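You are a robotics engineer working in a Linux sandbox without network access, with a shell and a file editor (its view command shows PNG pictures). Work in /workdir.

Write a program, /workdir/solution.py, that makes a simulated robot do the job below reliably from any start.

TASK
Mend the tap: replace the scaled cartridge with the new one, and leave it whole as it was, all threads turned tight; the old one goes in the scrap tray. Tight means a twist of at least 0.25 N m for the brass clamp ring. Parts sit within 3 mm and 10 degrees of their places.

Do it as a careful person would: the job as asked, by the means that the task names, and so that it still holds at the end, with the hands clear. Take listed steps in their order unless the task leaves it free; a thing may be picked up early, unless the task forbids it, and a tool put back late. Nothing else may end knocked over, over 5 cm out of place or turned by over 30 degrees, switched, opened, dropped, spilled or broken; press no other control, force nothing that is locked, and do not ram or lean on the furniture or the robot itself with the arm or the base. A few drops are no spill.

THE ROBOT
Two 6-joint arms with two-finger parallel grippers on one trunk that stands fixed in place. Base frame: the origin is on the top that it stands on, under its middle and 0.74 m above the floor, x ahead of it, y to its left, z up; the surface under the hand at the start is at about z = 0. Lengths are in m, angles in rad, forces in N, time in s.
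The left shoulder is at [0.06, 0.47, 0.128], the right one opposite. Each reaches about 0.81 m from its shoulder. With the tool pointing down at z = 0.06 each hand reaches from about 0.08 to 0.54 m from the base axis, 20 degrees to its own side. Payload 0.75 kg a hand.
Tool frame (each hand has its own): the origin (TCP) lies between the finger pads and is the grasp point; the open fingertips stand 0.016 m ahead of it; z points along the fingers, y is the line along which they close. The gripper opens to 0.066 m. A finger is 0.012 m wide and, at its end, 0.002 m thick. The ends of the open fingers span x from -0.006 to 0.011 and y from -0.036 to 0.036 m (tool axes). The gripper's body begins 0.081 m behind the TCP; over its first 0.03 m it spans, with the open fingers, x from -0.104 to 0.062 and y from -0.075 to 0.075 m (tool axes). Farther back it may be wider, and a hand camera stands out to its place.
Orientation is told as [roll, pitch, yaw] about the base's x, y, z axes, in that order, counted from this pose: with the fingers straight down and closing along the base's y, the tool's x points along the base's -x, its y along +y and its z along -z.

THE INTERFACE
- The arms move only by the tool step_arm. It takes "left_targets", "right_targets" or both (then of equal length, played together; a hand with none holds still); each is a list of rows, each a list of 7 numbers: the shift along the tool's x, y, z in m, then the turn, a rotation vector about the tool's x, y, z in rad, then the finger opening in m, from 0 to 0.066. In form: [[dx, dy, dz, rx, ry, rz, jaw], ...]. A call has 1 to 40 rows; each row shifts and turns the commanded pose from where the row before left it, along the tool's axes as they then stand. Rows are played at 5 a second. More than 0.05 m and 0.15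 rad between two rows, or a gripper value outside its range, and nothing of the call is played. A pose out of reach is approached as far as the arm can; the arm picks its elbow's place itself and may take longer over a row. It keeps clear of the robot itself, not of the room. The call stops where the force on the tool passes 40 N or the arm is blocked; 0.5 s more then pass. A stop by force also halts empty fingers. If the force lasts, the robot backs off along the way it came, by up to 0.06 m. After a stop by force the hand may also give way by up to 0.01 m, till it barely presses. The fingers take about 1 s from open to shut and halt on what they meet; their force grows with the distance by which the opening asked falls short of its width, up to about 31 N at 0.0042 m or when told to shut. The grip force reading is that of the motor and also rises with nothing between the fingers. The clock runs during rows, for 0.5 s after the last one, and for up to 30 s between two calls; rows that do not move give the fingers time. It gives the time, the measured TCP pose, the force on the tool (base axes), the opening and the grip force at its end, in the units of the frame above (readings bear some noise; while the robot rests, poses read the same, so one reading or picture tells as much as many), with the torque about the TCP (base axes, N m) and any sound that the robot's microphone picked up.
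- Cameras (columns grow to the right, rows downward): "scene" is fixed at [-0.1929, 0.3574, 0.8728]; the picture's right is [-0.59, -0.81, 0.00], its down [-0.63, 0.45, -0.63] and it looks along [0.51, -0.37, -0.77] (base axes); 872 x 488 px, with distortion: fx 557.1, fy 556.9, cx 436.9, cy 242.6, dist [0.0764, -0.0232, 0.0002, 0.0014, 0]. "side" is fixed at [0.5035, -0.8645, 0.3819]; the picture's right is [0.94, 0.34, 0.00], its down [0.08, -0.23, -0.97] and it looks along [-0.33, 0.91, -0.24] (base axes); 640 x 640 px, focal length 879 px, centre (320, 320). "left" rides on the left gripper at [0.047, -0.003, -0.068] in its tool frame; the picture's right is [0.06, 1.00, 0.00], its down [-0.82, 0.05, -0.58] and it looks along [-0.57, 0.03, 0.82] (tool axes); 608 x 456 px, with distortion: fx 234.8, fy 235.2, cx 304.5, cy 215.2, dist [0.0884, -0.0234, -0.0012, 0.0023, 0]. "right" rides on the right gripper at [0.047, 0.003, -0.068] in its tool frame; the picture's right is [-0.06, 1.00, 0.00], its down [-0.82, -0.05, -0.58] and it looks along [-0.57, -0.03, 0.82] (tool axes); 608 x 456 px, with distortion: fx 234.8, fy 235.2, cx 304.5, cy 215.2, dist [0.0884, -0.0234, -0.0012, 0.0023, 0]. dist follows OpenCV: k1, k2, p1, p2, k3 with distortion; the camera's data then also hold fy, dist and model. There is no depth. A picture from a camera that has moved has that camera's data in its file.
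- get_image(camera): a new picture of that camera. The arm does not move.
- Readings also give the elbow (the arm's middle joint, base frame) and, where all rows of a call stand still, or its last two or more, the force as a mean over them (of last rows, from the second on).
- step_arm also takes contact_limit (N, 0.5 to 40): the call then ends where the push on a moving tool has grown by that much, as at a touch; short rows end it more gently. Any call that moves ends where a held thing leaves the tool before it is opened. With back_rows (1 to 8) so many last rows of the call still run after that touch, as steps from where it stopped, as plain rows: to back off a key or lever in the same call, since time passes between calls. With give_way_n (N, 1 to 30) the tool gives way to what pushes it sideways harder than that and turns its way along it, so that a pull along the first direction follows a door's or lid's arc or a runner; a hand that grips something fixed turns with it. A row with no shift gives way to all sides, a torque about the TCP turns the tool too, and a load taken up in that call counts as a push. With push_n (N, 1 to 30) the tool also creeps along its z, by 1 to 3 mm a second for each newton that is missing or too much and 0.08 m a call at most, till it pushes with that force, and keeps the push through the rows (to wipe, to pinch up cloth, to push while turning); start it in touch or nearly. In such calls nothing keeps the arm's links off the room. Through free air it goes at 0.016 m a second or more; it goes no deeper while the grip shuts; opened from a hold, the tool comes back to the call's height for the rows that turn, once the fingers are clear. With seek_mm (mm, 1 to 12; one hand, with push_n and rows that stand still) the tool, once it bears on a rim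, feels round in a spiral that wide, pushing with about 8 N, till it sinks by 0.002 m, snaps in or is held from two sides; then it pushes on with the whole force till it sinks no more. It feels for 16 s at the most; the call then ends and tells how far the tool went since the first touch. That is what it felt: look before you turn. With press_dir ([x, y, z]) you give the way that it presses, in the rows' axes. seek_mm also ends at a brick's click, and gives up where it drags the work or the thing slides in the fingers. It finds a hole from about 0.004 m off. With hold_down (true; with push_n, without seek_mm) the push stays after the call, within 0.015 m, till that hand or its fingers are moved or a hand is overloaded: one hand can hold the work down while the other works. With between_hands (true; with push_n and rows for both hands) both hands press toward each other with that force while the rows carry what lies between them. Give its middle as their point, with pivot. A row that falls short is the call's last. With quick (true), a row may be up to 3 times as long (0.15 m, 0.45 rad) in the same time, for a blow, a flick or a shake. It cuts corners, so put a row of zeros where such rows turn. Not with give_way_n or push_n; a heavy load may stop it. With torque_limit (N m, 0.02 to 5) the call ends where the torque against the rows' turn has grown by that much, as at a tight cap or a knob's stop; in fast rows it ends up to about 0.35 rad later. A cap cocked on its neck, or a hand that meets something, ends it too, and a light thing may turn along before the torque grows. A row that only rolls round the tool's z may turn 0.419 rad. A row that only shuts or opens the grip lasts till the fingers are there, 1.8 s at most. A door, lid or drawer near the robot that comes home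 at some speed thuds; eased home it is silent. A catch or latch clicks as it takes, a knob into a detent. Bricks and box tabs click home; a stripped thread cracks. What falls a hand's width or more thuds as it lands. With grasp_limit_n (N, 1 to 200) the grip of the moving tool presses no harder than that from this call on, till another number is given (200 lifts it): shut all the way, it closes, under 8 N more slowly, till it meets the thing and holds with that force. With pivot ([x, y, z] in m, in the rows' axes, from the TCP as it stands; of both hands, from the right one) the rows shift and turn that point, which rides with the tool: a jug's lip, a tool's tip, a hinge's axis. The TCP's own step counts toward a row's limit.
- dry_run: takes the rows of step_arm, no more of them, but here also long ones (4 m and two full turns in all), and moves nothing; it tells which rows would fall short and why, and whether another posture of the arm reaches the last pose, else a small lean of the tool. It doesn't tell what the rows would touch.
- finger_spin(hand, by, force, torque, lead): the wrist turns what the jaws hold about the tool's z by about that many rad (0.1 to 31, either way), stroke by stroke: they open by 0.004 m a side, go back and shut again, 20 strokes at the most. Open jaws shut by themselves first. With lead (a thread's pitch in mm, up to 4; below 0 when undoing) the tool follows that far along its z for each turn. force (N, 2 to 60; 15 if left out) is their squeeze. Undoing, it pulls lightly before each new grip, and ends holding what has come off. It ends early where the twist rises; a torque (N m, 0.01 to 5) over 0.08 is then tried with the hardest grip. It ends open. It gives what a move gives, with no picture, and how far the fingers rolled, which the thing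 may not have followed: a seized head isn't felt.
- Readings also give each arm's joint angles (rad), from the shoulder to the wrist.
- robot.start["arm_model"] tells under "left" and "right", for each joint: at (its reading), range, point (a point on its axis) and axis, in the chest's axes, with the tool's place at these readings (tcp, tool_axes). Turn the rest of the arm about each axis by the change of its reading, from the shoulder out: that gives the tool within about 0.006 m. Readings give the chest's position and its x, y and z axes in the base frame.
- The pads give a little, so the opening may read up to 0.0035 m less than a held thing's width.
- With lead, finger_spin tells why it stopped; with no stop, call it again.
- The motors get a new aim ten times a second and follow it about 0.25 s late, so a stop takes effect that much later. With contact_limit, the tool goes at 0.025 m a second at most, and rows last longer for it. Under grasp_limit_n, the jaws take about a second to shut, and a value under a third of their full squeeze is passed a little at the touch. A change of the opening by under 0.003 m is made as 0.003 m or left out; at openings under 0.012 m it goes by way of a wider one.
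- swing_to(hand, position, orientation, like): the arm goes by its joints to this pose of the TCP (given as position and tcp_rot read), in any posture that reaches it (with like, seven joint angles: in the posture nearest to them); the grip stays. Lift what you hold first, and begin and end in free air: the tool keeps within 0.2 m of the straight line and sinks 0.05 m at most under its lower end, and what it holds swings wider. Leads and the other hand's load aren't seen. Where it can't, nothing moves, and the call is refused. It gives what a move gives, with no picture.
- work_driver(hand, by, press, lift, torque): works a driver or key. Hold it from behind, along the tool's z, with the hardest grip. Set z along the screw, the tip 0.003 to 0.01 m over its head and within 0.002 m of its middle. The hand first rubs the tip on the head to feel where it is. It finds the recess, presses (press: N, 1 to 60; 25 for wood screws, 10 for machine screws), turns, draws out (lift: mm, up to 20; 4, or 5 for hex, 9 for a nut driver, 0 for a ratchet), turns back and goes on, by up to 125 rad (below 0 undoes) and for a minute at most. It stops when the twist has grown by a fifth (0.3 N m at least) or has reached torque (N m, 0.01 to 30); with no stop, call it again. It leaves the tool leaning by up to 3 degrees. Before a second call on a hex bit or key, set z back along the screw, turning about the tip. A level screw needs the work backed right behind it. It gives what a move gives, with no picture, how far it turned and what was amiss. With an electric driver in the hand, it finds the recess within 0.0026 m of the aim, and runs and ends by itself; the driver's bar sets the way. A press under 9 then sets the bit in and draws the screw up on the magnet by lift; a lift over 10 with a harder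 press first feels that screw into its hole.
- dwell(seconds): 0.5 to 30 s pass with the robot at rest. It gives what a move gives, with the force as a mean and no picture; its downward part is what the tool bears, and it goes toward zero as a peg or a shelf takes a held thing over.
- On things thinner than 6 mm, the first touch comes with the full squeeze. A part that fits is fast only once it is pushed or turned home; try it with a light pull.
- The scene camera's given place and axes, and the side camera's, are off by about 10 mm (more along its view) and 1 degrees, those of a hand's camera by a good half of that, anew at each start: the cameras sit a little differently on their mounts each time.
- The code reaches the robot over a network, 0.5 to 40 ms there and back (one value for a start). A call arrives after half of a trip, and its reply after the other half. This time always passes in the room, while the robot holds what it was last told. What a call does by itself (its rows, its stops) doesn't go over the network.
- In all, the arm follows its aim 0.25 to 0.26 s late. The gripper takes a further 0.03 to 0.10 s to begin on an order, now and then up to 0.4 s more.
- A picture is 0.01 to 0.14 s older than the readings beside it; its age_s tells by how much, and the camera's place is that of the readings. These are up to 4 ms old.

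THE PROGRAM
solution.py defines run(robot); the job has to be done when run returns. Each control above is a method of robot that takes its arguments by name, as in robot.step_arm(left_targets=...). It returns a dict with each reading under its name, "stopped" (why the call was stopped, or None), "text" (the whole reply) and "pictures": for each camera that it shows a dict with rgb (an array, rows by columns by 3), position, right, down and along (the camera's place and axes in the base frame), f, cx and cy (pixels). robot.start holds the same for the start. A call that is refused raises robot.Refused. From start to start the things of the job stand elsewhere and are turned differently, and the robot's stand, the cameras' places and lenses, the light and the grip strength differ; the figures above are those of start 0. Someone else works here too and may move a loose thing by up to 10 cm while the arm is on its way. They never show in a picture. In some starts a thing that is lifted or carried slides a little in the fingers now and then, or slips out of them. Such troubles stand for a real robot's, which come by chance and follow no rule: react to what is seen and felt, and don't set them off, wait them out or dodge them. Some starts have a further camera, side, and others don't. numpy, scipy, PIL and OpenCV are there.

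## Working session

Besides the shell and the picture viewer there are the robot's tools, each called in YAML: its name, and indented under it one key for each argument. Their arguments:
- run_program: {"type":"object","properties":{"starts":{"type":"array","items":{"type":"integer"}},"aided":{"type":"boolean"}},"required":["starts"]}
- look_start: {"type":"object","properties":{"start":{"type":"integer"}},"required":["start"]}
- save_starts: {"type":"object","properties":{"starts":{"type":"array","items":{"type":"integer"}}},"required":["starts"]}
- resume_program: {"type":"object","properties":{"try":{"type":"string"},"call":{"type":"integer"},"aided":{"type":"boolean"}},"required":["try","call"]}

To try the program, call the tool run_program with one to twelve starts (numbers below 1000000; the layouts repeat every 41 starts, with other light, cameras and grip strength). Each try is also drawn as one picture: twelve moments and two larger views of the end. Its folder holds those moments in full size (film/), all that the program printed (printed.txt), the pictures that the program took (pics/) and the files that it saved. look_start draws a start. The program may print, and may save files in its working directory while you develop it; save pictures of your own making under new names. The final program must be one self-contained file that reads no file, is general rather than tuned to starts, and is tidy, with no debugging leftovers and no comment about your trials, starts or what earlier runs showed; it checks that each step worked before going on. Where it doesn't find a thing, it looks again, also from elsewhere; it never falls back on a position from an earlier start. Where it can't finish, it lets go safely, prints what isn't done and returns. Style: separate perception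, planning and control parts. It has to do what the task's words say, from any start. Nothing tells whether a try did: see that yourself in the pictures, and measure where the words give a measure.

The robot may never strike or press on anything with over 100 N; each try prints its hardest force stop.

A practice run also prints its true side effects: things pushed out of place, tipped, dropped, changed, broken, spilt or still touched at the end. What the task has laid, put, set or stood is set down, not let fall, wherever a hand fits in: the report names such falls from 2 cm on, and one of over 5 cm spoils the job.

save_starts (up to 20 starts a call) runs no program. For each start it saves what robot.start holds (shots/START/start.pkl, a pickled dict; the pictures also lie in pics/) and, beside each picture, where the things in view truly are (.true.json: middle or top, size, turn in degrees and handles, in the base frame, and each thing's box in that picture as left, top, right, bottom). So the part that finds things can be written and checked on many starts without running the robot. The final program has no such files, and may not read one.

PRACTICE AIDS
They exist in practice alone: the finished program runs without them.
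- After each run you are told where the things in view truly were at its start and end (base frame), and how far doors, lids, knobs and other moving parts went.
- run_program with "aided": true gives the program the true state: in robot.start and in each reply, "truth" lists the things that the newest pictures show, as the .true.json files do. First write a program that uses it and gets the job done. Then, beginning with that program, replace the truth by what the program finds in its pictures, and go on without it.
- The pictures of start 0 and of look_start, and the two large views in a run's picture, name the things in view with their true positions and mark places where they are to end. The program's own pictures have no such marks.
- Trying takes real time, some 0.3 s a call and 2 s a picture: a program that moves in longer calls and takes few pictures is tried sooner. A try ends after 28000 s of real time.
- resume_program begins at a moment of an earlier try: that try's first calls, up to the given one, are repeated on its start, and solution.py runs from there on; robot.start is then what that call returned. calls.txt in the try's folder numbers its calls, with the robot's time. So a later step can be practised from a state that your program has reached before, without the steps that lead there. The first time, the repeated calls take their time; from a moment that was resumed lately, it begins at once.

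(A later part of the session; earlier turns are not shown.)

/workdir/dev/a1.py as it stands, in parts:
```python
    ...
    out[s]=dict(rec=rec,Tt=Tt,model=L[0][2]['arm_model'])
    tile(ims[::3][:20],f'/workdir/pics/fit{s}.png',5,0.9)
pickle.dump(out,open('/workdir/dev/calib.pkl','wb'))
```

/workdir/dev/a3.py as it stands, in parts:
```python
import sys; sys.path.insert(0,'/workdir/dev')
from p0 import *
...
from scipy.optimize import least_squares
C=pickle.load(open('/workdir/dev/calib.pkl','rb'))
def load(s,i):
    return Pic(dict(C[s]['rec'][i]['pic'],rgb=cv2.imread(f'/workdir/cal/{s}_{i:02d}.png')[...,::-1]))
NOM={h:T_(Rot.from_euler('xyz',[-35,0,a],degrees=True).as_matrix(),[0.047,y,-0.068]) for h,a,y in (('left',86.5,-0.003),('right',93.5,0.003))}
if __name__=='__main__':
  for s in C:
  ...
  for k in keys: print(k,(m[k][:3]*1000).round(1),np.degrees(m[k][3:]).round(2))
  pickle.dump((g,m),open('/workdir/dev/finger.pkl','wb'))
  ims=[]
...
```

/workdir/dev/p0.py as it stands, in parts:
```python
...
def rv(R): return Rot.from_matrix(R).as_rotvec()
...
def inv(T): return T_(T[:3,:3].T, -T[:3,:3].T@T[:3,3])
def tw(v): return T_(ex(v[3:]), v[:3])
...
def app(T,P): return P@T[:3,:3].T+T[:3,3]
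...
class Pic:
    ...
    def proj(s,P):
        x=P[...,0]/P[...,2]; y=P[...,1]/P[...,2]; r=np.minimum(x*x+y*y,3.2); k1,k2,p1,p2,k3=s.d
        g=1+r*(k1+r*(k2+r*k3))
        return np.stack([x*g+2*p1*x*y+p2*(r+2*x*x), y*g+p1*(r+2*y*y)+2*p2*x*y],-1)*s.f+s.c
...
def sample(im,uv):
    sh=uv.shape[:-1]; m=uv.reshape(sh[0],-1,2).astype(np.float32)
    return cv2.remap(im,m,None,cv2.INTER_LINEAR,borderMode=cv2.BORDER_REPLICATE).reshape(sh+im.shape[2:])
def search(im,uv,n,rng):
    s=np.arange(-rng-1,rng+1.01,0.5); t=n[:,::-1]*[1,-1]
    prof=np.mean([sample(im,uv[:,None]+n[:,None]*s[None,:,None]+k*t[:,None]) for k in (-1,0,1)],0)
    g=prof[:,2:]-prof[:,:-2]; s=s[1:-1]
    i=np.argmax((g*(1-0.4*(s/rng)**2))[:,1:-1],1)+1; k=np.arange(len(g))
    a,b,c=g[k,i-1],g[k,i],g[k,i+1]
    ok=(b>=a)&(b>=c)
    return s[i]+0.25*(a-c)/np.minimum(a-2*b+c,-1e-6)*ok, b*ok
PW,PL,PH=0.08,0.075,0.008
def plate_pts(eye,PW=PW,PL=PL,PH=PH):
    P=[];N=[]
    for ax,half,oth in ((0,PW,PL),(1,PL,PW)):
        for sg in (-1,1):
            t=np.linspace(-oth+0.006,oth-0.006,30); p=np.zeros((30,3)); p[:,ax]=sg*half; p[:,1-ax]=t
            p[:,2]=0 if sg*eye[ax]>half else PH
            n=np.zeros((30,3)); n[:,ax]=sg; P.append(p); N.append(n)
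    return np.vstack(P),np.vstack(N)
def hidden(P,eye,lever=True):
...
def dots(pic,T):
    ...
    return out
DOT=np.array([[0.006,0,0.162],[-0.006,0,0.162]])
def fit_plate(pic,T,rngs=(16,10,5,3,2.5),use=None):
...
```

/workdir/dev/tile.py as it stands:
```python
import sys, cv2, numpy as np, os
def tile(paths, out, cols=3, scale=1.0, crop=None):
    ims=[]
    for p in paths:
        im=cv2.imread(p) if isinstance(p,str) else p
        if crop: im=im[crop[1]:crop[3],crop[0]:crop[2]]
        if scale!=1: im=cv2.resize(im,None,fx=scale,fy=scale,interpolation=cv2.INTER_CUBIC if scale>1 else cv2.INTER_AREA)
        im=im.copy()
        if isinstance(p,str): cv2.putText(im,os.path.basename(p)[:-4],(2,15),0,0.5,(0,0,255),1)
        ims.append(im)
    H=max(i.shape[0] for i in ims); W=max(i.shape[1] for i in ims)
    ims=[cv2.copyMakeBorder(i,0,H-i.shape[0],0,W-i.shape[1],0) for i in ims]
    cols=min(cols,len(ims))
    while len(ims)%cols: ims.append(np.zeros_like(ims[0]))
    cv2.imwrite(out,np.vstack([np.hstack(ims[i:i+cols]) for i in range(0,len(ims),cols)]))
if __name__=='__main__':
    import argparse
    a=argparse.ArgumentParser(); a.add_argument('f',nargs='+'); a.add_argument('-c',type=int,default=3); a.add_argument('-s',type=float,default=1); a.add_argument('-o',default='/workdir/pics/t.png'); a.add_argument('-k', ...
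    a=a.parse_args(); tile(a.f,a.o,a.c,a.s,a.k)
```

```bash
cd /workdir; cat > dev/a4.py <<'E'
import sys; sys.path.insert(0,'/workdir/dev')
from a3 import *
g,m=pickle.load(open('/workdir/dev/finger.pkl','rb'))
def fmask(pic,Ttc,w):
    M=np.zeros(pic.gray.shape,np.uint8)
    for sg in (-1,1):
        Q=np.array([g[0:3],g[3:6],np.r_[g[6:8],-0.02],np.r_[g[8:10],-0.05]]); Q[:,1]=(Q[:,1]+w/2)*sg
        B,Cc,A,D=pic.proj(app(inv(Ttc),Q))
        poly=np.array([B+(A-B)*8,B,Cc,Cc+(D-Cc)*4,[304+sg*2000,2000]])
        cv2.fillPoly(M,[poly.round().astype(np.int32)],1)
    return cv2.distanceTransform(1-M,cv2.DIST_L2,3)
def fit2(pic,T,free,rngs=(16,10,5,3,2.5),T0=None):
    H,W=pic.gray.shape
    D=dots(pic,T)
    if D is not None and sample(free,D[None]).min()<5: D=None
    for rng in rngs:
        eye=inv(T)[:3,3]; P,N=plate_pts(eye)
        uv=pic.proj(app(T,P)); n=pic.proj(app(T,P+1e-3*np.cross(N,[0,0,1])))-uv; n=n[:,::-1]*[1,-1]; n/=np.linalg.norm(n,axis=1)[:,None]
        n*=np.sign(((pic.proj(app(T,P+1e-3*N))-uv)*n).sum(1))[:,None]
        ok=~hidden(P,eye)&(uv[:,0]>3)&(uv[:,0]<W-4)&(uv[:,1]>3)&(uv[:,1]<H-4)&(app(T,P)[:,2]>0.02)&(sample(free,uv[None])[0]>3)
        P,uv,n,N=P[ok],uv[ok],n[ok],N[ok]
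        if len(P)<15: return None
        off,st=search(pic.gray,uv,n,rng); tg=uv+n*off[:,None]
        ok=(st>5)&(sample(free,tg[None])[0]>4); P,n,tg,N=P[ok],n[ok],tg[ok],N[ok]
        if len(P)<15: return None
        def res(T):
            r=((pic.proj(app(T,P))-tg)*n).sum(1)
            return r if D is None else np.r_[r,(pic.proj(app(T,DOT))-D).ravel()]
        for it in range(8):
            r=res(T); J=np.stack([(res(T@tw(np.eye(6)[k]*1e-6))-r)/1e-6 for k in range(6)],1)
            sc=max(0.5,rng*0.8*0.7**it); w=1/(1+(r/sc)**2)**2; w[len(P):]=1
            A=J.T@(J*w[:,None])+np.diag([1e4]*3+[400]*3)
            T=T@tw(-np.linalg.solve(A,J.T@(w*r)))
    r=res(T); good=abs(r[:len(P)])<1
    sides=[int(((N[good]@d)>0.5).sum()) for d in ([1,0,0],[-1,0,0],[0,1,0],[0,-1,0])]
    return dict(T=T,P=P[good],N=N[good],n=n[good],tg=tg[good],D=D,rms=np.sqrt(np.mean(r[:len(P)][good]**2)),all=(tg,good),rd=r[len(P):],cov=np.linalg.inv(A),sides=sides)
if __name__=='__main__':
  for s in C:
    ims=[]
    for i,e in enumerate(C[s]['rec']):
        e['fit']=None
        if i%35<4: continue
        pic=load(s,i); h=e['h']; Ttc=NOM[h]@tw(m[(s,0 if i<35 else 35)]); free=fmask(pic,Ttc,e['w'])
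        f=fit2(pic,inv(e['Tr']@Ttc)@C[s]['Tt'],free); e['fit']=f
        im=pic.rgb[...,::-1].copy()
        if f:
            for u,gd in zip(*f['all']): cv2.circle(im,tuple(u.round().astype(int)),1,(0,255,0) if gd else (0,0,255),-1)
            Tt=C[s]['Tt']@inv(f['T'])@inv(Ttc)
            if s==14: print(i,f['sides'],round(f['rms'],2),f['rd'].round(1),((Tt[:3,3]-e['Tr'][:3,3])*1000).round(1),np.degrees(rv(Tt[:3,:3]@e['Tr'][:3,:3].T)).round(2))
            cv2.putText(im,str(i),(105,15),0,0.5,(0,0,255),1)
            ims.append(im[:300,100:508])
    tile(ims[::3][:20],f'/workdir/pics/fit{s}.png',5,0.9)
  pickle.dump(C,open('/workdir/dev/calib.pkl','wb'))
E
python dev/a4.py
```

```text
4 [0, 19, 8, 9] 0.21 [-0.9  0.5  0.8 -0.4] [  1.8 -16.1  -7.4] [ 0.62  1.19 -0.26]
5 [0, 29, 6, 9] 0.15 [] [  4.4  -0.  -15.4] [-3.09  0.49 -0.95]
6 [0, 29, 0, 3] 0.11 [-0.1 -0.   0.1 -0. ] [-3.2  2.2 -2.3] [-3.6  -1.01 -1.47]
7 [3, 26, 0, 11] 0.16 [] [-1.1 -4.  -2.9] [-0.95  0.87 -0.29]
8 [0, 25, 0, 5] 0.23 [-0.1 -0.   0.1  0. ] [-1.3  0.2 -3.6] [-3.11 -0.5  -1.14]
9 [0, 30, 7, 11] 0.17 [ 0. -0. -0.  0.] [-1.  -4.1 -0.2] [-1.53  1.54 -0.22]
10 [0, 30, 6, 12] 0.06 [-0.3  0.2  0.2 -0.2] [-2.6 -7.1 -1.3] [-0.9   1.61 -0.3 ]
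12 [0, 12, 0, 10] 0.17 [] [-9.1 -0.1 -1.8] [-1.62  0.07 -0.73]
13 [0, 30, 19, 15] 0.22 [-0.2  0.2  0.  -0.1] [-2.1 -6.7  1.9] [-1.05  0.86 -0.4 ]
14 [4, 28, 11, 13] 0.29 [0.1 0.2 0.  0.1] [-2.8 -4.3  4.2] [-1.03  1.49 -0.15]
15 [0, 29, 14, 11] 0.16 [-0.1  0.1 -0.1 -0.1] [-1.2 -5.   3.7] [-1.35  0.77 -0.17]
16 [0, 30, 9, 14] 0.19 [-0.  -0.   0.1  0.1] [-0.8 -4.1  1.8] [-1.34  1.52 -0.24]
17 [24, 28, 13, 14] 0.3 [0.  0.6 0.2 0.5] [-0.2 -6.8  5.7] [-0.85  0.59  0.05]
18 [28, 28, 6, 14] 0.44 [-0.2  0.3  0.2  0.3] [ 1.8 -7.4  0.3] [-0.62  2.06 -0.75]
19 [0, 27, 11, 0] 0.11 [ 0.  -0.1 -0.   0.1] [-1.3 -2.   3.1] [-1.55  1.29 -0.01]
20 [3, 29, 9, 14] 0.33 [-0.5 -0.1  0.3 -0.2] [  3.3 -17.   -2.4] [0.17 1.49 0.23]
21 [0, 30, 11, 12] 0.25 [-0.7  0.2  0.6 -0.2] [ -1.4 -18.1  -6.5] [ 0.56 -0.23 -0.67]
22 [29, 29, 0, 14] 0.18 [-0.3 -0.1  0.2 -0.1] [-1.  -6.6 -6.7] [-1.88  0.89 -0.67]
23 [30, 25, 0, 16] 0.21 [-0.2  0.1  0.1 -0.2] [-0.9 -7.7 -5.5] [-1.49  1.09 -0.44]
24 [0, 19, 14, 13] 0.15 [-0.1  0.1  0.  -0.1] [-1.8 -6.9 -0.4] [-1.29  1.01 -0.58]
25 [24, 26, 11, 0] 0.31 [-0.3  0.3  0.2  0.2] [ 2.6 -9.6  4.6] [-0.05  1.49 -0.64]
26 [0, 30, 15, 15] 0.12 [ 0.   0.1 -0.2  0.1] [-1.9 -3.8  3.7] [-1.12  1.19 -0.45]
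27 [0, 29, 20, 9] 0.18 [] [27.8 -8.  16.9] [ 0.69  7.78 -2.42]
28 [0, 26, 16, 4] 0.18 [] [  4.1 -11.7  -7.6] [-1.78  1.15  0.15]
29 [0, 30, 18, 6] 0.11 [] [  3.  -10.7 -12. ] [-2.38  0.96  0.08]
30 [0, 23, 19, 4] 0.18 [] [12.5 -7.8  2.4] [-0.8   4.3  -1.25]
31 [0, 28, 17, 7] 0.17 [] [15.9 -5.7 14.1] [-0.06  4.68 -1.44]
32 [0, 21, 15, 5] 0.21 [] [12.6 -4.6 10.1] [-0.36  3.87 -1.34]
33 [0, 15, 18, 2] 0.26 [] [  3.9 -13.3   8. ] [-0.06  2.41  0.52]
34 [0, 23, 15, 1] 0.22 [] [-1.6 -2.3 -0.7] [-2.13  1.01 -0.24]
39 [0, 4, 25, 10] 0.17 [ 0.1 -0.4 -0.1  0.6] [-0.   6.4 -2.6] [1.88 0.65 2.97]
40 [23, 21, 12, 5] 0.1 [ 0.5 -0.1 -0.5  0.2] [-3.9  5.9 -1.9] [1.65 0.41 3.07]
41 [12, 20, 19, 11] 0.07 [ 0.4  0.3 -0.3 -0.3] [-5.4  2.8 -1.8] [1.81 0.14 3.07]
42 [2, 13, 27, 11] 0.22 [ 0.1  0.5 -0.1 -0.3] [-4.   0.1 -2.5] [2.16 0.1  3.18]
43 [17, 24, 15, 7] 0.1 [ 0.3  0.2 -0.3 -0.1] [-4.9  3.9 -1.8] [1.72 0.3  3.26]
44 [16, 11, 19, 11] 0.09 [ 0.3 -0.2 -0.4  0.3] [-2.   6.4 -1.7] [1.64 0.62 3.14]
45 [12, 0, 18, 6] 0.11 [-0.2 -0.4  0.2  0.5] [ 2.   5.2 -3.1] [1.81 1.02 3.09]
46 [28, 21, 5, 6] 0.12 [-1.1 -0.1  1.1  0.1] [ 1.4  1.1 -2.1] [2.28 0.63 3.07]
47 [0, 22, 11, 5] 0.07 [-0.3  0.3  0.3 -0.3] [-1.5 -0.8 -2.4] [2.51 0.4  3.1 ]
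48 [25, 0, 24, 14] 0.37 [-0.1 -0.   0.1  0.4] [3.4 8.5 3.5] [0.2  1.1  2.82]
49 [0, 4, 23, 10] 0.23 [-0.  -0.2  0.   0.3] [2.8 9.4 1.1] [0.29 0.48 2.37]
50 [0, 11, 25, 10] 0.15 [ 0.  -0.3 -0.   0.3] [-0.2  6.9 -2. ] [ 1.73 -0.23  2.85]
51 [28, 0, 29, 13] 0.23 [-0.1 -0.1  0.   0.4] [2.5 9.9 2.1] [0.41 0.17 2.93]
52 [25, 8, 28, 16] 0.11 [] [-3.6  4.1 -0. ] [ 1.15 -0.34  2.75]
53 [26, 0, 28, 13] 0.37 [-0.1 -0.  -0.   0.4] [2.8 9.4 2.1] [0.7  0.76 2.68]
54 [0, 13, 25, 10] 0.21 [ 0.  -0.2 -0.   0.2] [0.9 9.9 0. ] [ 0.69 -0.39  2.83]
55 [0, 2, 14, 5] 0.16 [-0.  -0.2  0.   0.3] [ 0.6  7.  -1. ] [1.07 0.35 2.63]
56 [30, 10, 29, 13] 0.14 [-0.1  0.1 -0.3  0.2] [-1.1  8.6  1.2] [ 1.3  -0.08  2.85]
57 [14, 0, 30, 11] 0.31 [-0.2 -0.3  0.1  0.6] [ 2.8 10.1  0. ] [-0.17  1.27  2.43]
58 [29, 11, 28, 11] 0.13 [] [-2.4  4.  -1.6] [ 2.09 -0.58  3.  ]
59 [30, 9, 28, 2] 0.22 [-0.1 -0.1 -0.1  0.2] [-1.2  5.7  0.6] [1.27 1.5  3.05]
60 [27, 11, 27, 11] 0.13 [-0.  -0.1 -0.2  0.1] [-1.8  6.6 -2.2] [1.43 0.76 3.1 ]
61 [24, 14, 27, 13] 0.24 [-0.2  0.  -0.3  0.2] [-1.   7.9  2.2] [ 0.68 -0.15  2.93]
62 [17, 16, 30, 2] 0.12 [] [ 1.   4.1 -3.8] [ 2.4  -0.15  2.78]
63 [6, 16, 29, 0] 0.13 [] [ 0.9  4.2 -2.2] [ 2.01 -0.04  2.74]
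64 [24, 15, 30, 2] 0.12 [] [ 0.5  4.  -3.4] [ 2.37 -0.25  2.76]
65 [9, 17, 29, 0] 0.12 [] [ 1.2  3.9 -3.1] [2.32 0.04 2.75]
66 [5, 11, 27, 0] 0.21 [] [ 2.2  4.7 -2.3] [ 1.95 -0.15  2.83]
67 [4, 13, 28, 0] 0.15 [] [ 2.2  3.6 -0.5] [ 1.76 -0.07  2.78]
68 [0, 15, 30, 0] 0.08 [] [ 0.6  2.3 -4.8] [ 2.26 -0.83  2.57]
69 [0, 18, 29, 0] 0.13 [] [ 0.2  3.1 -4.6] [ 1.98 -0.95  2.34]
```

View /workdir/pics/fit14.png

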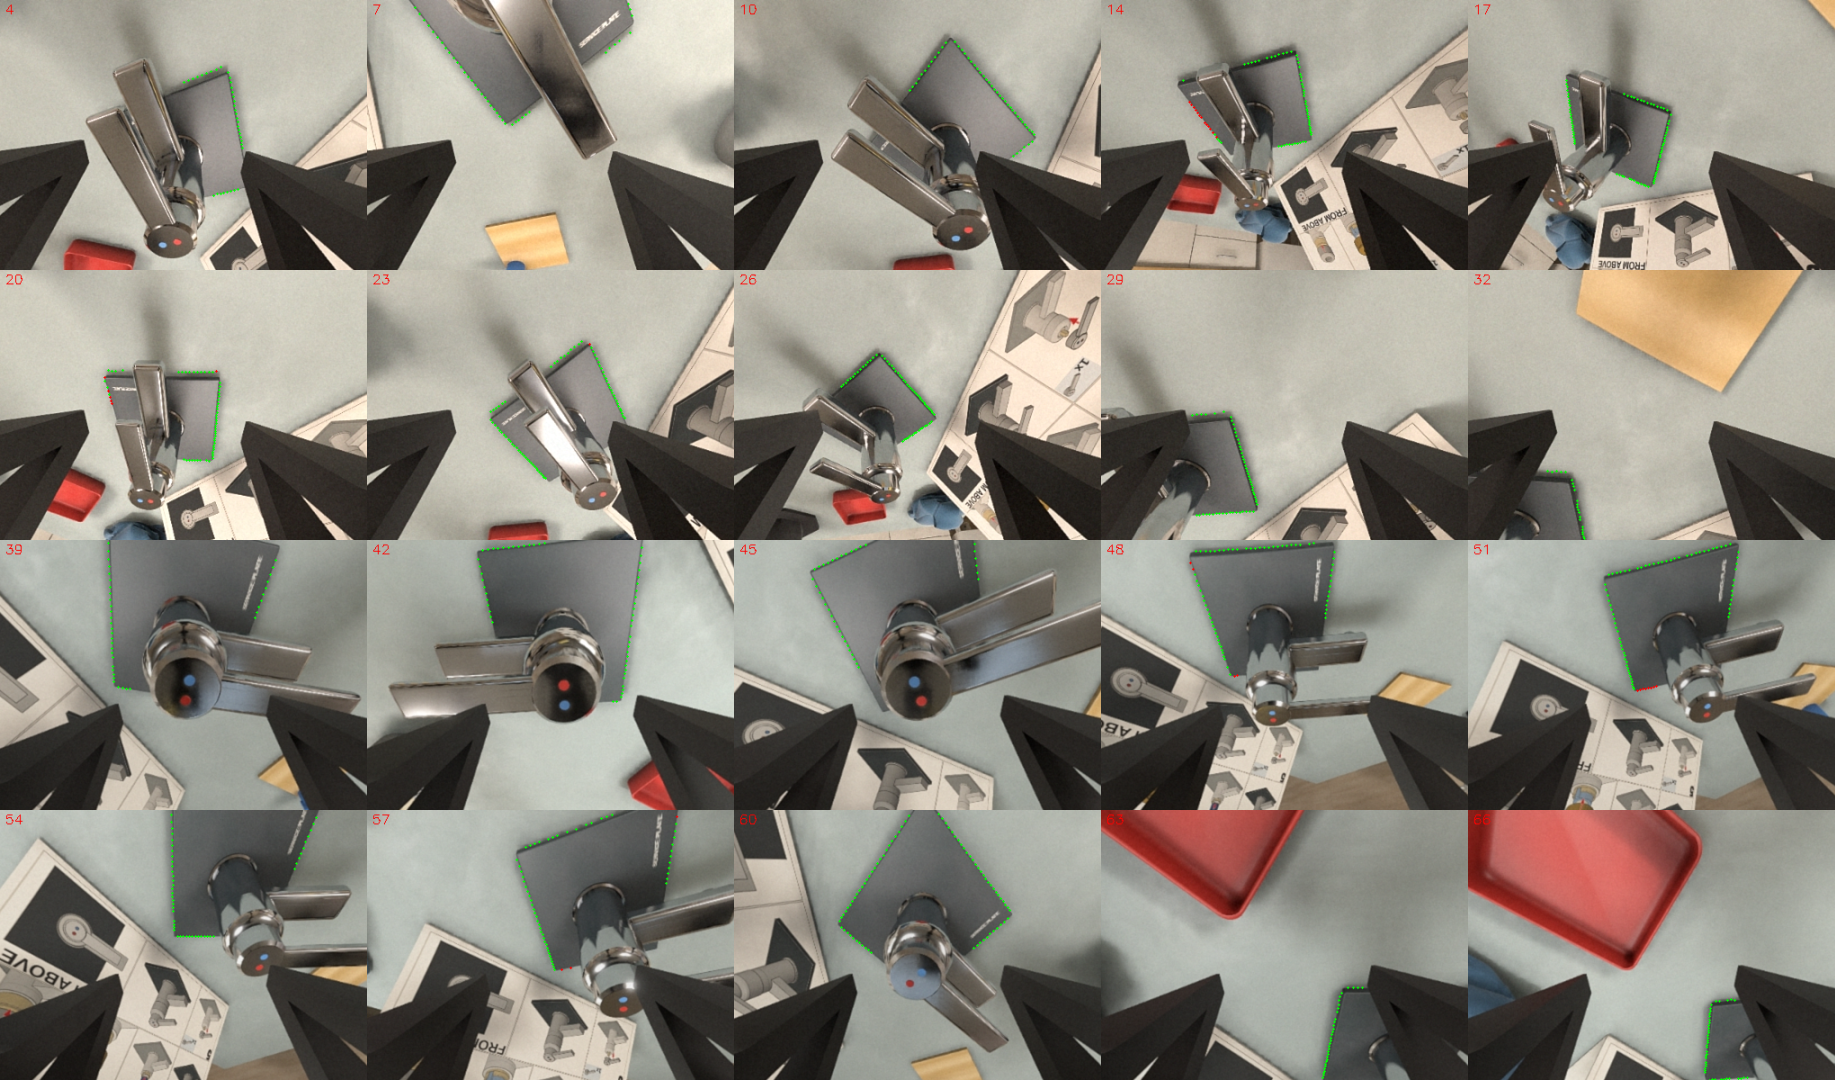

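```bash
cd /workdir; python - <<'E'
import cv2,sys; sys.path.insert(0,'dev')
from tile import tile
ims=[]
for f,(x,y) in (('14_48',(180,0)),('14_14',(170,40)),('8_20',(200,60)),('1_50',(200,20)),('37_16',(200,40)),('14_66',(280,170))):
    im=cv2.imread(f'cal/{f}.png')[y:y+130,x:x+190]; ims.append(cv2.resize(im,None,fx=3.3,fy=3.3,interpolation=cv2.INTER_CUBIC))
tile(ims,'pics/t.png',3)
E
```

```text
(no output)
```

View /workdir/pics/t.png

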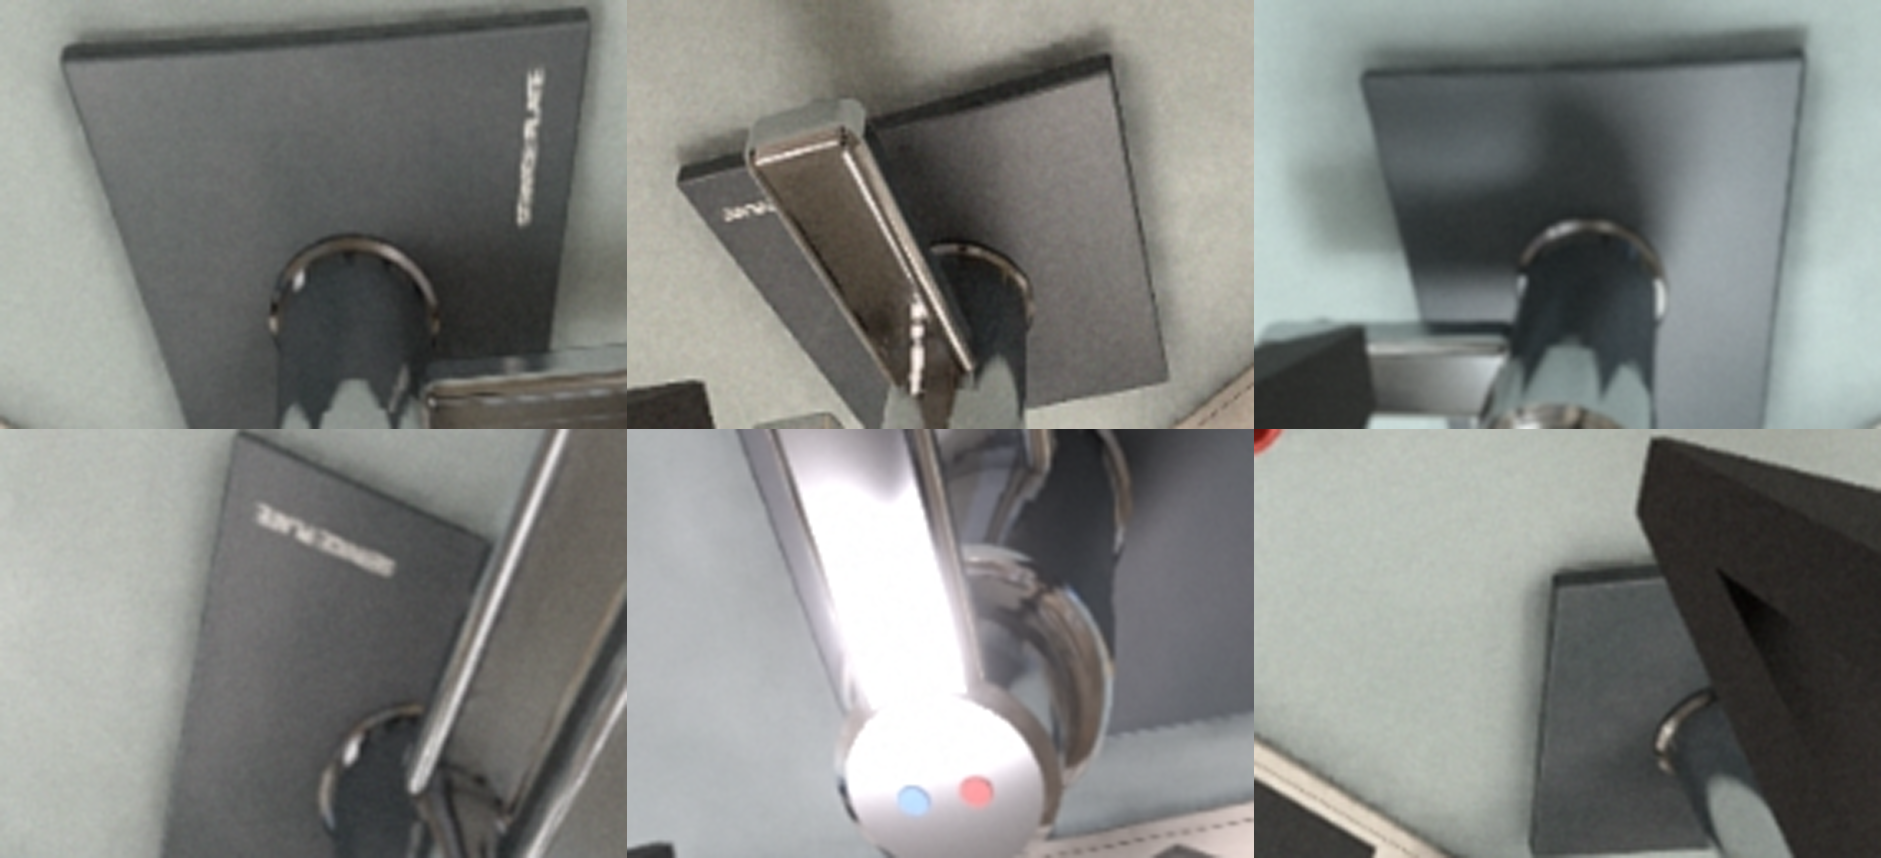

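```bash
cd /workdir; cat > dev/a5.py <<'E'
import sys; sys.path.insert(0,'/workdir/dev')
from a4 import *
import p0
F=[(s,i,e) for s in C for i,e in enumerate(C[s]['rec']) if e['fit'] and e['fit']['D'] is not None and sum(n>5 for n in e['fit']['sides'])>=3]
print(len(F))
class K(Pic):
    def __init__(s,p): s.f=np.array([p['f'],p['fy']]); s.c=np.array([p['cx'],p['cy']]); s.d=np.array(p['dist'],float)
def res(e,T,G):
    f=e['fit']; P=f['P'].copy(); N=f['N']; k=K(e['pic'])
    P[:,0]+=N[:,0]*(G[0]); P[:,1]+=N[:,1]*G[1]; P[:,2]=np.where(P[:,2]>0,p0.PH+G[2],0)
    D=DOT+np.array([[G[3]+G[5],G[6],G[4]],[-G[3]+G[5],G[6],G[4]]])
    return np.r_[((k.proj(app(T,P))-f['tg'])*f['n']).sum(1)+G[7]*1000+G[8]*1000*(P[:,2]==0),2*(k.proj(app(T,D))-f['D']).ravel()]
G=np.zeros(9); Ts=[e['fit']['T'] for s,i,e in F]
for it in range(12):
    A=np.diag([1e14,1,1,1,1,1,1,1,1.]); b=A@G; keep=[]; rs=[]
    for (s,i,e),T in zip(F,Ts):
        r=res(e,T,G); w=1/(1+(r/0.4)**2); rs.append(r)
        Jp=np.stack([(res(e,T@tw(np.eye(6)[k]*1e-6),G)-r)/1e-6 for k in range(6)],1)
        Jg=np.stack([(res(e,T,G+np.eye(9)[k]*1e-6)-r)/1e-6 for k in range(9)],1)
        U=np.linalg.inv(Jp.T@(Jp*w[:,None])+np.eye(6)*10); W=Jp.T@(Jg*w[:,None]); bp=Jp.T@(w*r)
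        A+=Jg.T@(Jg*w[:,None])-W.T@U@W; b+=Jg.T@(w*r)-W.T@U@bp; keep.append((U,W,bp))
    dG=-np.linalg.solve(A,b); G+=dG
    Ts=[T@tw(-U@(bp+W@dG)) for T,(U,W,bp) in zip(Ts,keep)]
    if it%3==2: print(np.sqrt(np.mean(np.concatenate(rs)**2)).round(3),(G*1000).round(2))
print((np.sqrt(np.diag(np.linalg.inv(A)))*0.2*1000).round(2))
E
python dev/a5.py
```

```text
93
0.684 [-0.   -0.    0.95 -0.02 -2.72  0.31 -0.04 -0.2  -0.06]
0.681 [-0.   -0.03  0.45 -0.01 -3.38  0.27 -0.16 -0.16 -0.1 ]
0.683 [-0.   -0.04  0.32 -0.01 -3.52  0.26 -0.19 -0.14 -0.11]
0.683 [-0.   -0.04  0.31 -0.01 -3.53  0.25 -0.19 -0.14 -0.11]
[0.   0.01 0.26 0.01 0.28 0.06 0.08 0.05 0.05]
```

```bash
cd /workdir; python - <<'E'
import cv2,sys,json; sys.path.insert(0,'dev')
from tile import tile
import numpy as np
ims=[]
for s in (0,2,5,9,11,20):
    t={x['name']:x for x in json.load(open(f'shots/{s}/pics/000_side.true.json'))['things']}.get('spare basin tap')
    if not t: continue
    x0,y0,x1,y1=t['box']; im=cv2.imread(f'shots/{s}/pics/000_side.png')[max(0,y0-70):y1+15,max(0,x0-10):x1+10]
    k=600/im.shape[1]; ims.append(cv2.resize(im,None,fx=k,fy=k,interpolation=cv2.INTER_CUBIC)[-640:])
tile(ims[:6],'pics/t.png',3)
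E
```

```text
(no output)
```

View /workdir/pics/t.png

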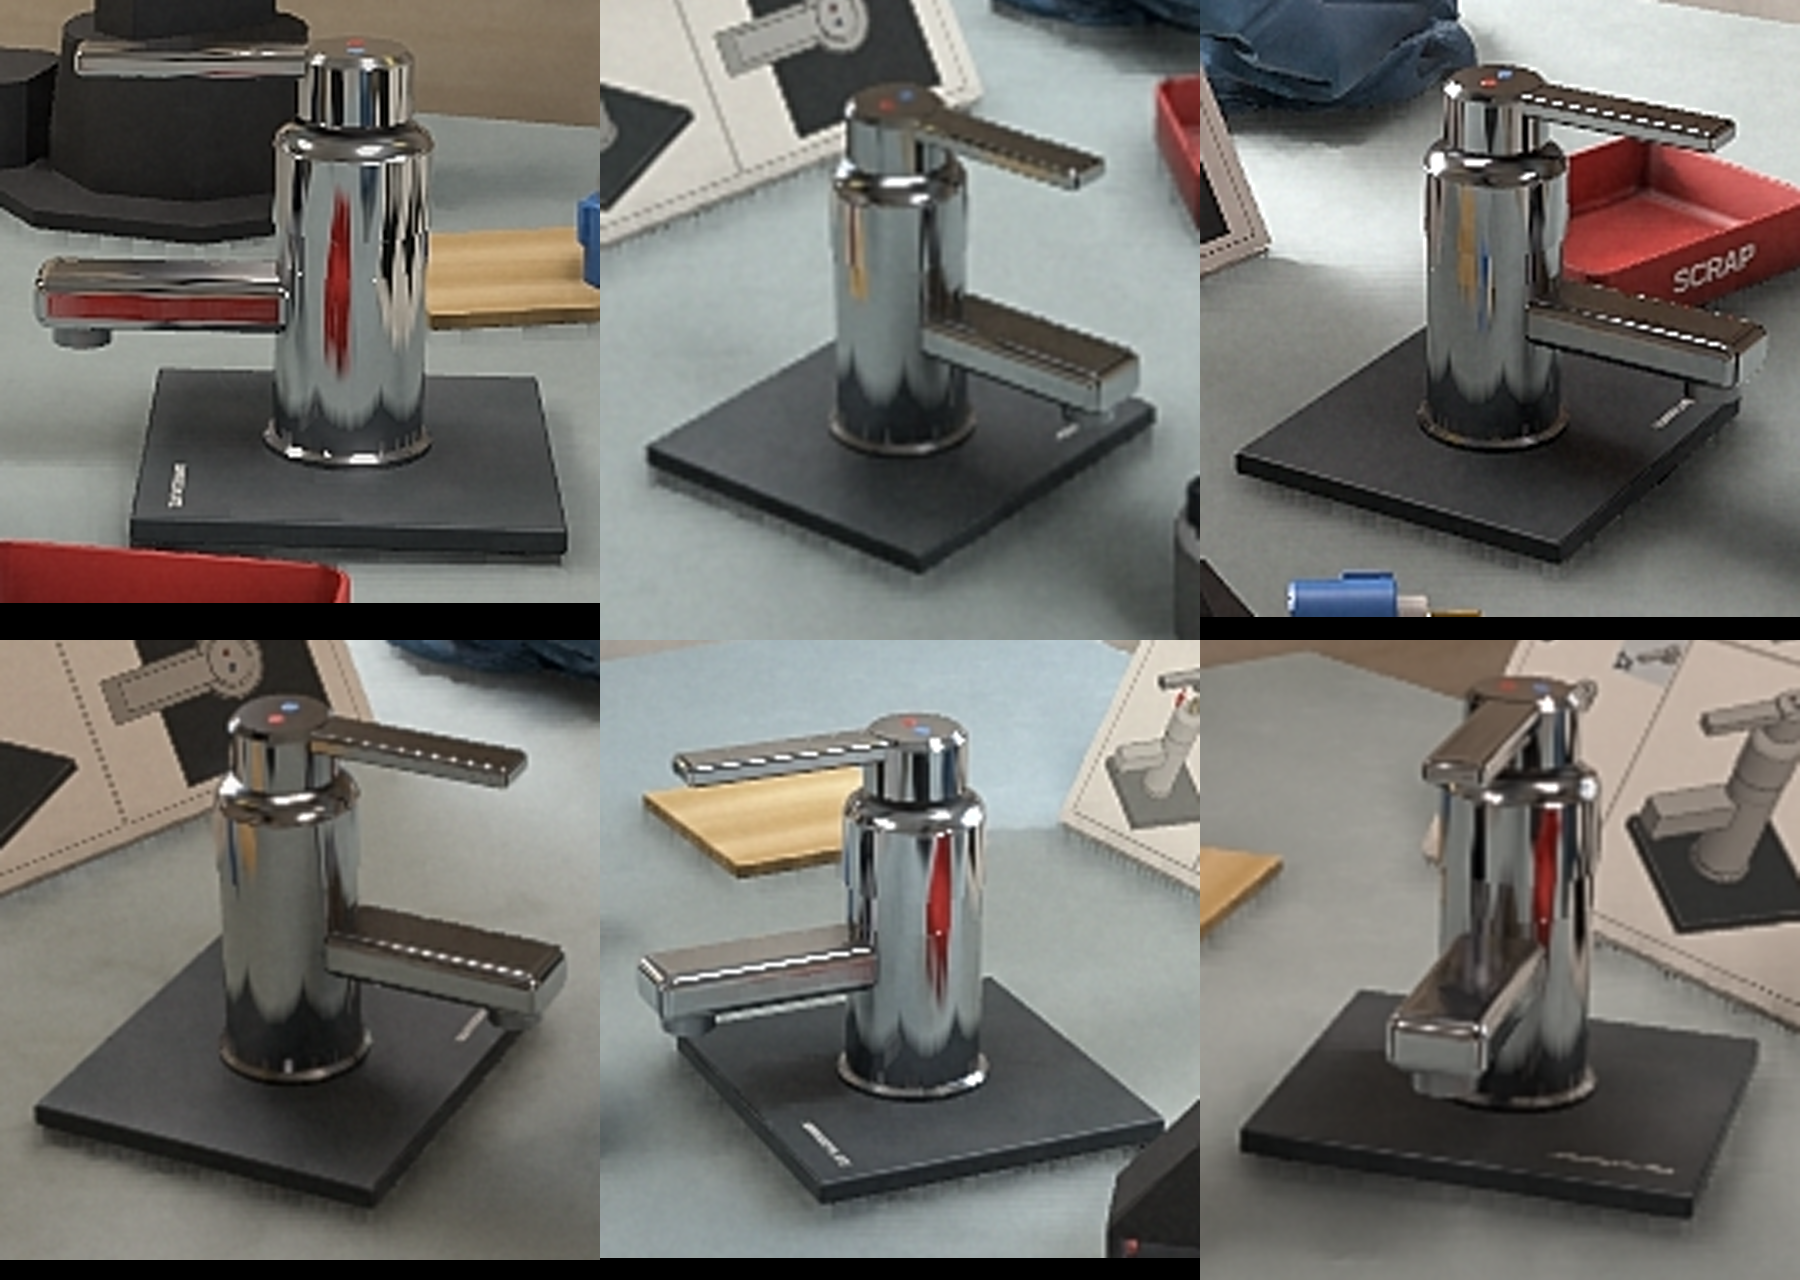

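```bash
cd /workdir; sed -i 's/PW,PL,PH=0.08,0.075,0.008/PW,PL,PH=0.08,0.075,0.012/; s/p\[:,2\]=0 if sg/p[:,2]=0.004 if sg/; s/\[\[0.006,0,0.162\],\[-0.006,0,0.162\]\]/[[0.006,0,0.1625],[-0.006,0,0.1625]]/' dev/p0.py
sed -i 's/P\[:,2\]=np.where(P\[:,2\]>0,p0.PH+G\[2\],0)/P[:,2]=np.where(P[:,2]>0.005,p0.PH,0.004+G[2])/; s/(P\[:,2\]==0)/(P[:,2]<0.008)/' dev/a5.py
python dev/a4.py | awk 'NR%2==0' ; python dev/a5.py; python - <<'E'
import pickle
C=pickle.load(open('/workdir/dev/calib.pkl','rb'))
print(C[1]['model']['left'])
E
```

```text
5 [0, 30, 6, 9] 0.18 [] [  4.5  -1.5 -10.5] [-2.67  0.58 -0.86]
7 [3, 26, 0, 13] 0.16 [] [-0.3 -3.3  0.9] [-1.12  1.08 -0.29]
9 [0, 30, 7, 11] 0.16 [ 0.2  0.  -0.2 -0. ] [-2.4 -1.8  1.1] [-2.15  0.96 -0.41]
11 [0, 2, 7, 6] 0.33 [ 0.1  0.4 -0.1 -0.3] [-3.1 -4.6 -4.8] [-2.68  2.46 -1.72]
13 [0, 30, 18, 15] 0.08 [-0. -0. -0.  0.] [-2.4 -2.8  0.4] [-2.45  0.86 -0.25]
15 [18, 29, 15, 14] 0.14 [0.2 0.1 0.1 0.1] [-2.2 -2.1  2.9] [-2.4   0.52  0.01]
17 [23, 29, 14, 14] 0.1 [0.1 0.1 0.  0.2] [-2.  -3.2  2.7] [-2.25  0.14  0.32]
19 [0, 27, 10, 0] 0.11 [ 0.  -0.1 -0.   0.1] [-1.9 -1.5  2.9] [-1.97  0.69 -0.1 ]
21 [0, 29, 16, 11] 0.21 [ 0.1  0.  -0.1 -0. ] [-1.2 -1.8  1.1] [-2.33  0.81 -0.47]
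23 [29, 25, 2, 14] 0.13 [-0.   0.1  0.   0.1] [-3.  -4.7 -0.4] [-1.3   1.65 -0.42]
25 [26, 29, 11, 13] 0.14 [-0.   0.3  0.2  0.4] [-3.5 -3.2  1.6] [-1.79  0.62  0.06]
27 [0, 29, 20, 8] 0.18 [] [27.7 -8.2 20.6] [ 0.69  7.73 -2.39]
29 [0, 29, 17, 5] 0.1 [] [ -0.  -11.5 -12.1] [-2.81 -0.06  0.45]
31 [0, 27, 13, 7] 0.17 [] [15.4 -5.9 16.9] [-0.18  4.52 -1.38]
33 [0, 15, 19, 3] 0.28 [] [  2.4 -14.6  10.4] [-0.13  2.1   0.75]
39 [1, 5, 24, 11] 0.19 [ 0.1  0.  -0.1  0.1] [-0.9  4.4  1.9] [2.3  0.52 3.16]
41 [12, 20, 19, 11] 0.07 [ 0.1  0.  -0.1 -0. ] [-3.5  2.9  2.1] [1.81 0.67 3.05]
43 [18, 24, 15, 8] 0.09 [-0. -0.  0. -0.] [-3.1  3.3  2.2] [1.88 0.8  3.23]
45 [12, 0, 18, 6] 0.08 [-0. -0.  0.  0.] [0.3 4.1 1.2] [2.12 0.55 3.18]
47 [0, 22, 11, 5] 0.07 [-0.  0.  0. -0.] [-1.6  1.   1.5] [2.02 0.36 3.03]
49 [0, 3, 24, 9] 0.13 [ 0.   0.1 -0.  -0. ] [-2.1  3.2  3.9] [ 1.31 -0.42  2.79]
51 [29, 8, 29, 14] 0.18 [-0.1  0.3 -0.1  0.2] [-0.3  3.1  3.5] [ 2.04 -0.62  3.04]
53 [27, 5, 29, 14] 0.21 [-0.1  0.4 -0.1  0.1] [-1.5  3.6  3.8] [ 2.2  -0.44  2.78]
55 [0, 2, 14, 5] 0.12 [-0.1  0.1  0.1 -0.1] [-1.5  4.3  2.9] [ 1.61 -0.08  2.77]
57 [15, 4, 29, 11] 0.15 [-0.   0.2 -0.   0.2] [-1.1  3.3  2.3] [1.66 0.02 2.87]
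59 [30, 9, 28, 12] 0.13 [-0.1  0.1 -0.1  0.1] [-2.4  3.5  0.8] [1.95 0.93 3.12]
61 [26, 15, 27, 13] 0.13 [-0.3  0.1 -0.2 -0. ] [-1.3  3.4  3.8] [ 1.86 -0.27  2.92]
63 [6, 16, 29, 0] 0.14 [] [0.9 4.2 1.7] [ 2.02 -0.05  2.73]
65 [10, 16, 29, 0] 0.12 [] [1.2 3.9 1.1] [2.28 0.06 2.75]
67 [4, 13, 27, 0] 0.14 [] [2.4 3.9 2.7] [ 1.84 -0.14  2.81]
69 [0, 15, 29, 0] 0.12 [] [-1.2  4.  -2.5] [ 2.16 -1.19  2.11]
102
0.607 [ 0.   -0.01  0.77 -0.01 -0.19  0.12 -0.21 -0.06 -0.07]
0.623 [ 0.   -0.01  0.64 -0.01 -0.2   0.16 -0.23 -0.05 -0.1 ]
0.625 [ 0.   -0.01  0.61 -0.   -0.2   0.16 -0.23 -0.04 -0.11]
0.625 [ 0.   -0.01  0.6  -0.   -0.2   0.16 -0.23 -0.04 -0.11]
[0.   0.01 0.18 0.01 0.12 0.05 0.06 0.05 0.04]
{'at': [0.87109, 0.12095, 0.00017, 1.21248, -0.00017, 1.8202, 0.8683], 'range': [[-3.05433, 3.05433], [-1.81514, 1.22173], [0.0, 0.0], [0.03491, 3.10669], [-3.05433, 3.05433], [-1.8326, 2.19911], [-3.05433, 3.05433]], 'point': [[0.06, 0.47, -0.048], [0.06, 0.47, 0.0], [0.06, 0.47, 0.0], [0.1214, 0.3971, 0.2907], [0.2466, 0.2483, 0.3376], [0.3092, 0.174, 0.3611], [0.3084, 0.175, 0.2564]], 'axis': [[0.0, 0.0, -1.0], [0.7651, 0.644, 0.0], [0.0, 0.0, 0.0], [0.7651, 0.644, 0.0], [-0.6259, 0.7436, -0.235], [0.765, 0.644, 0.0002], [0.0077, -0.0095, 0.9999]], 'slides': [False, False, False, False, False, False, False], 'tcp': [0.3077, 0.1759, 0.1614], 'tool_axes': [[-1.0, 0.002, 0.0069], [0.0021, 1.0, 0.0095], [-0.0069, 0.0095, -0.9999]]}
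```

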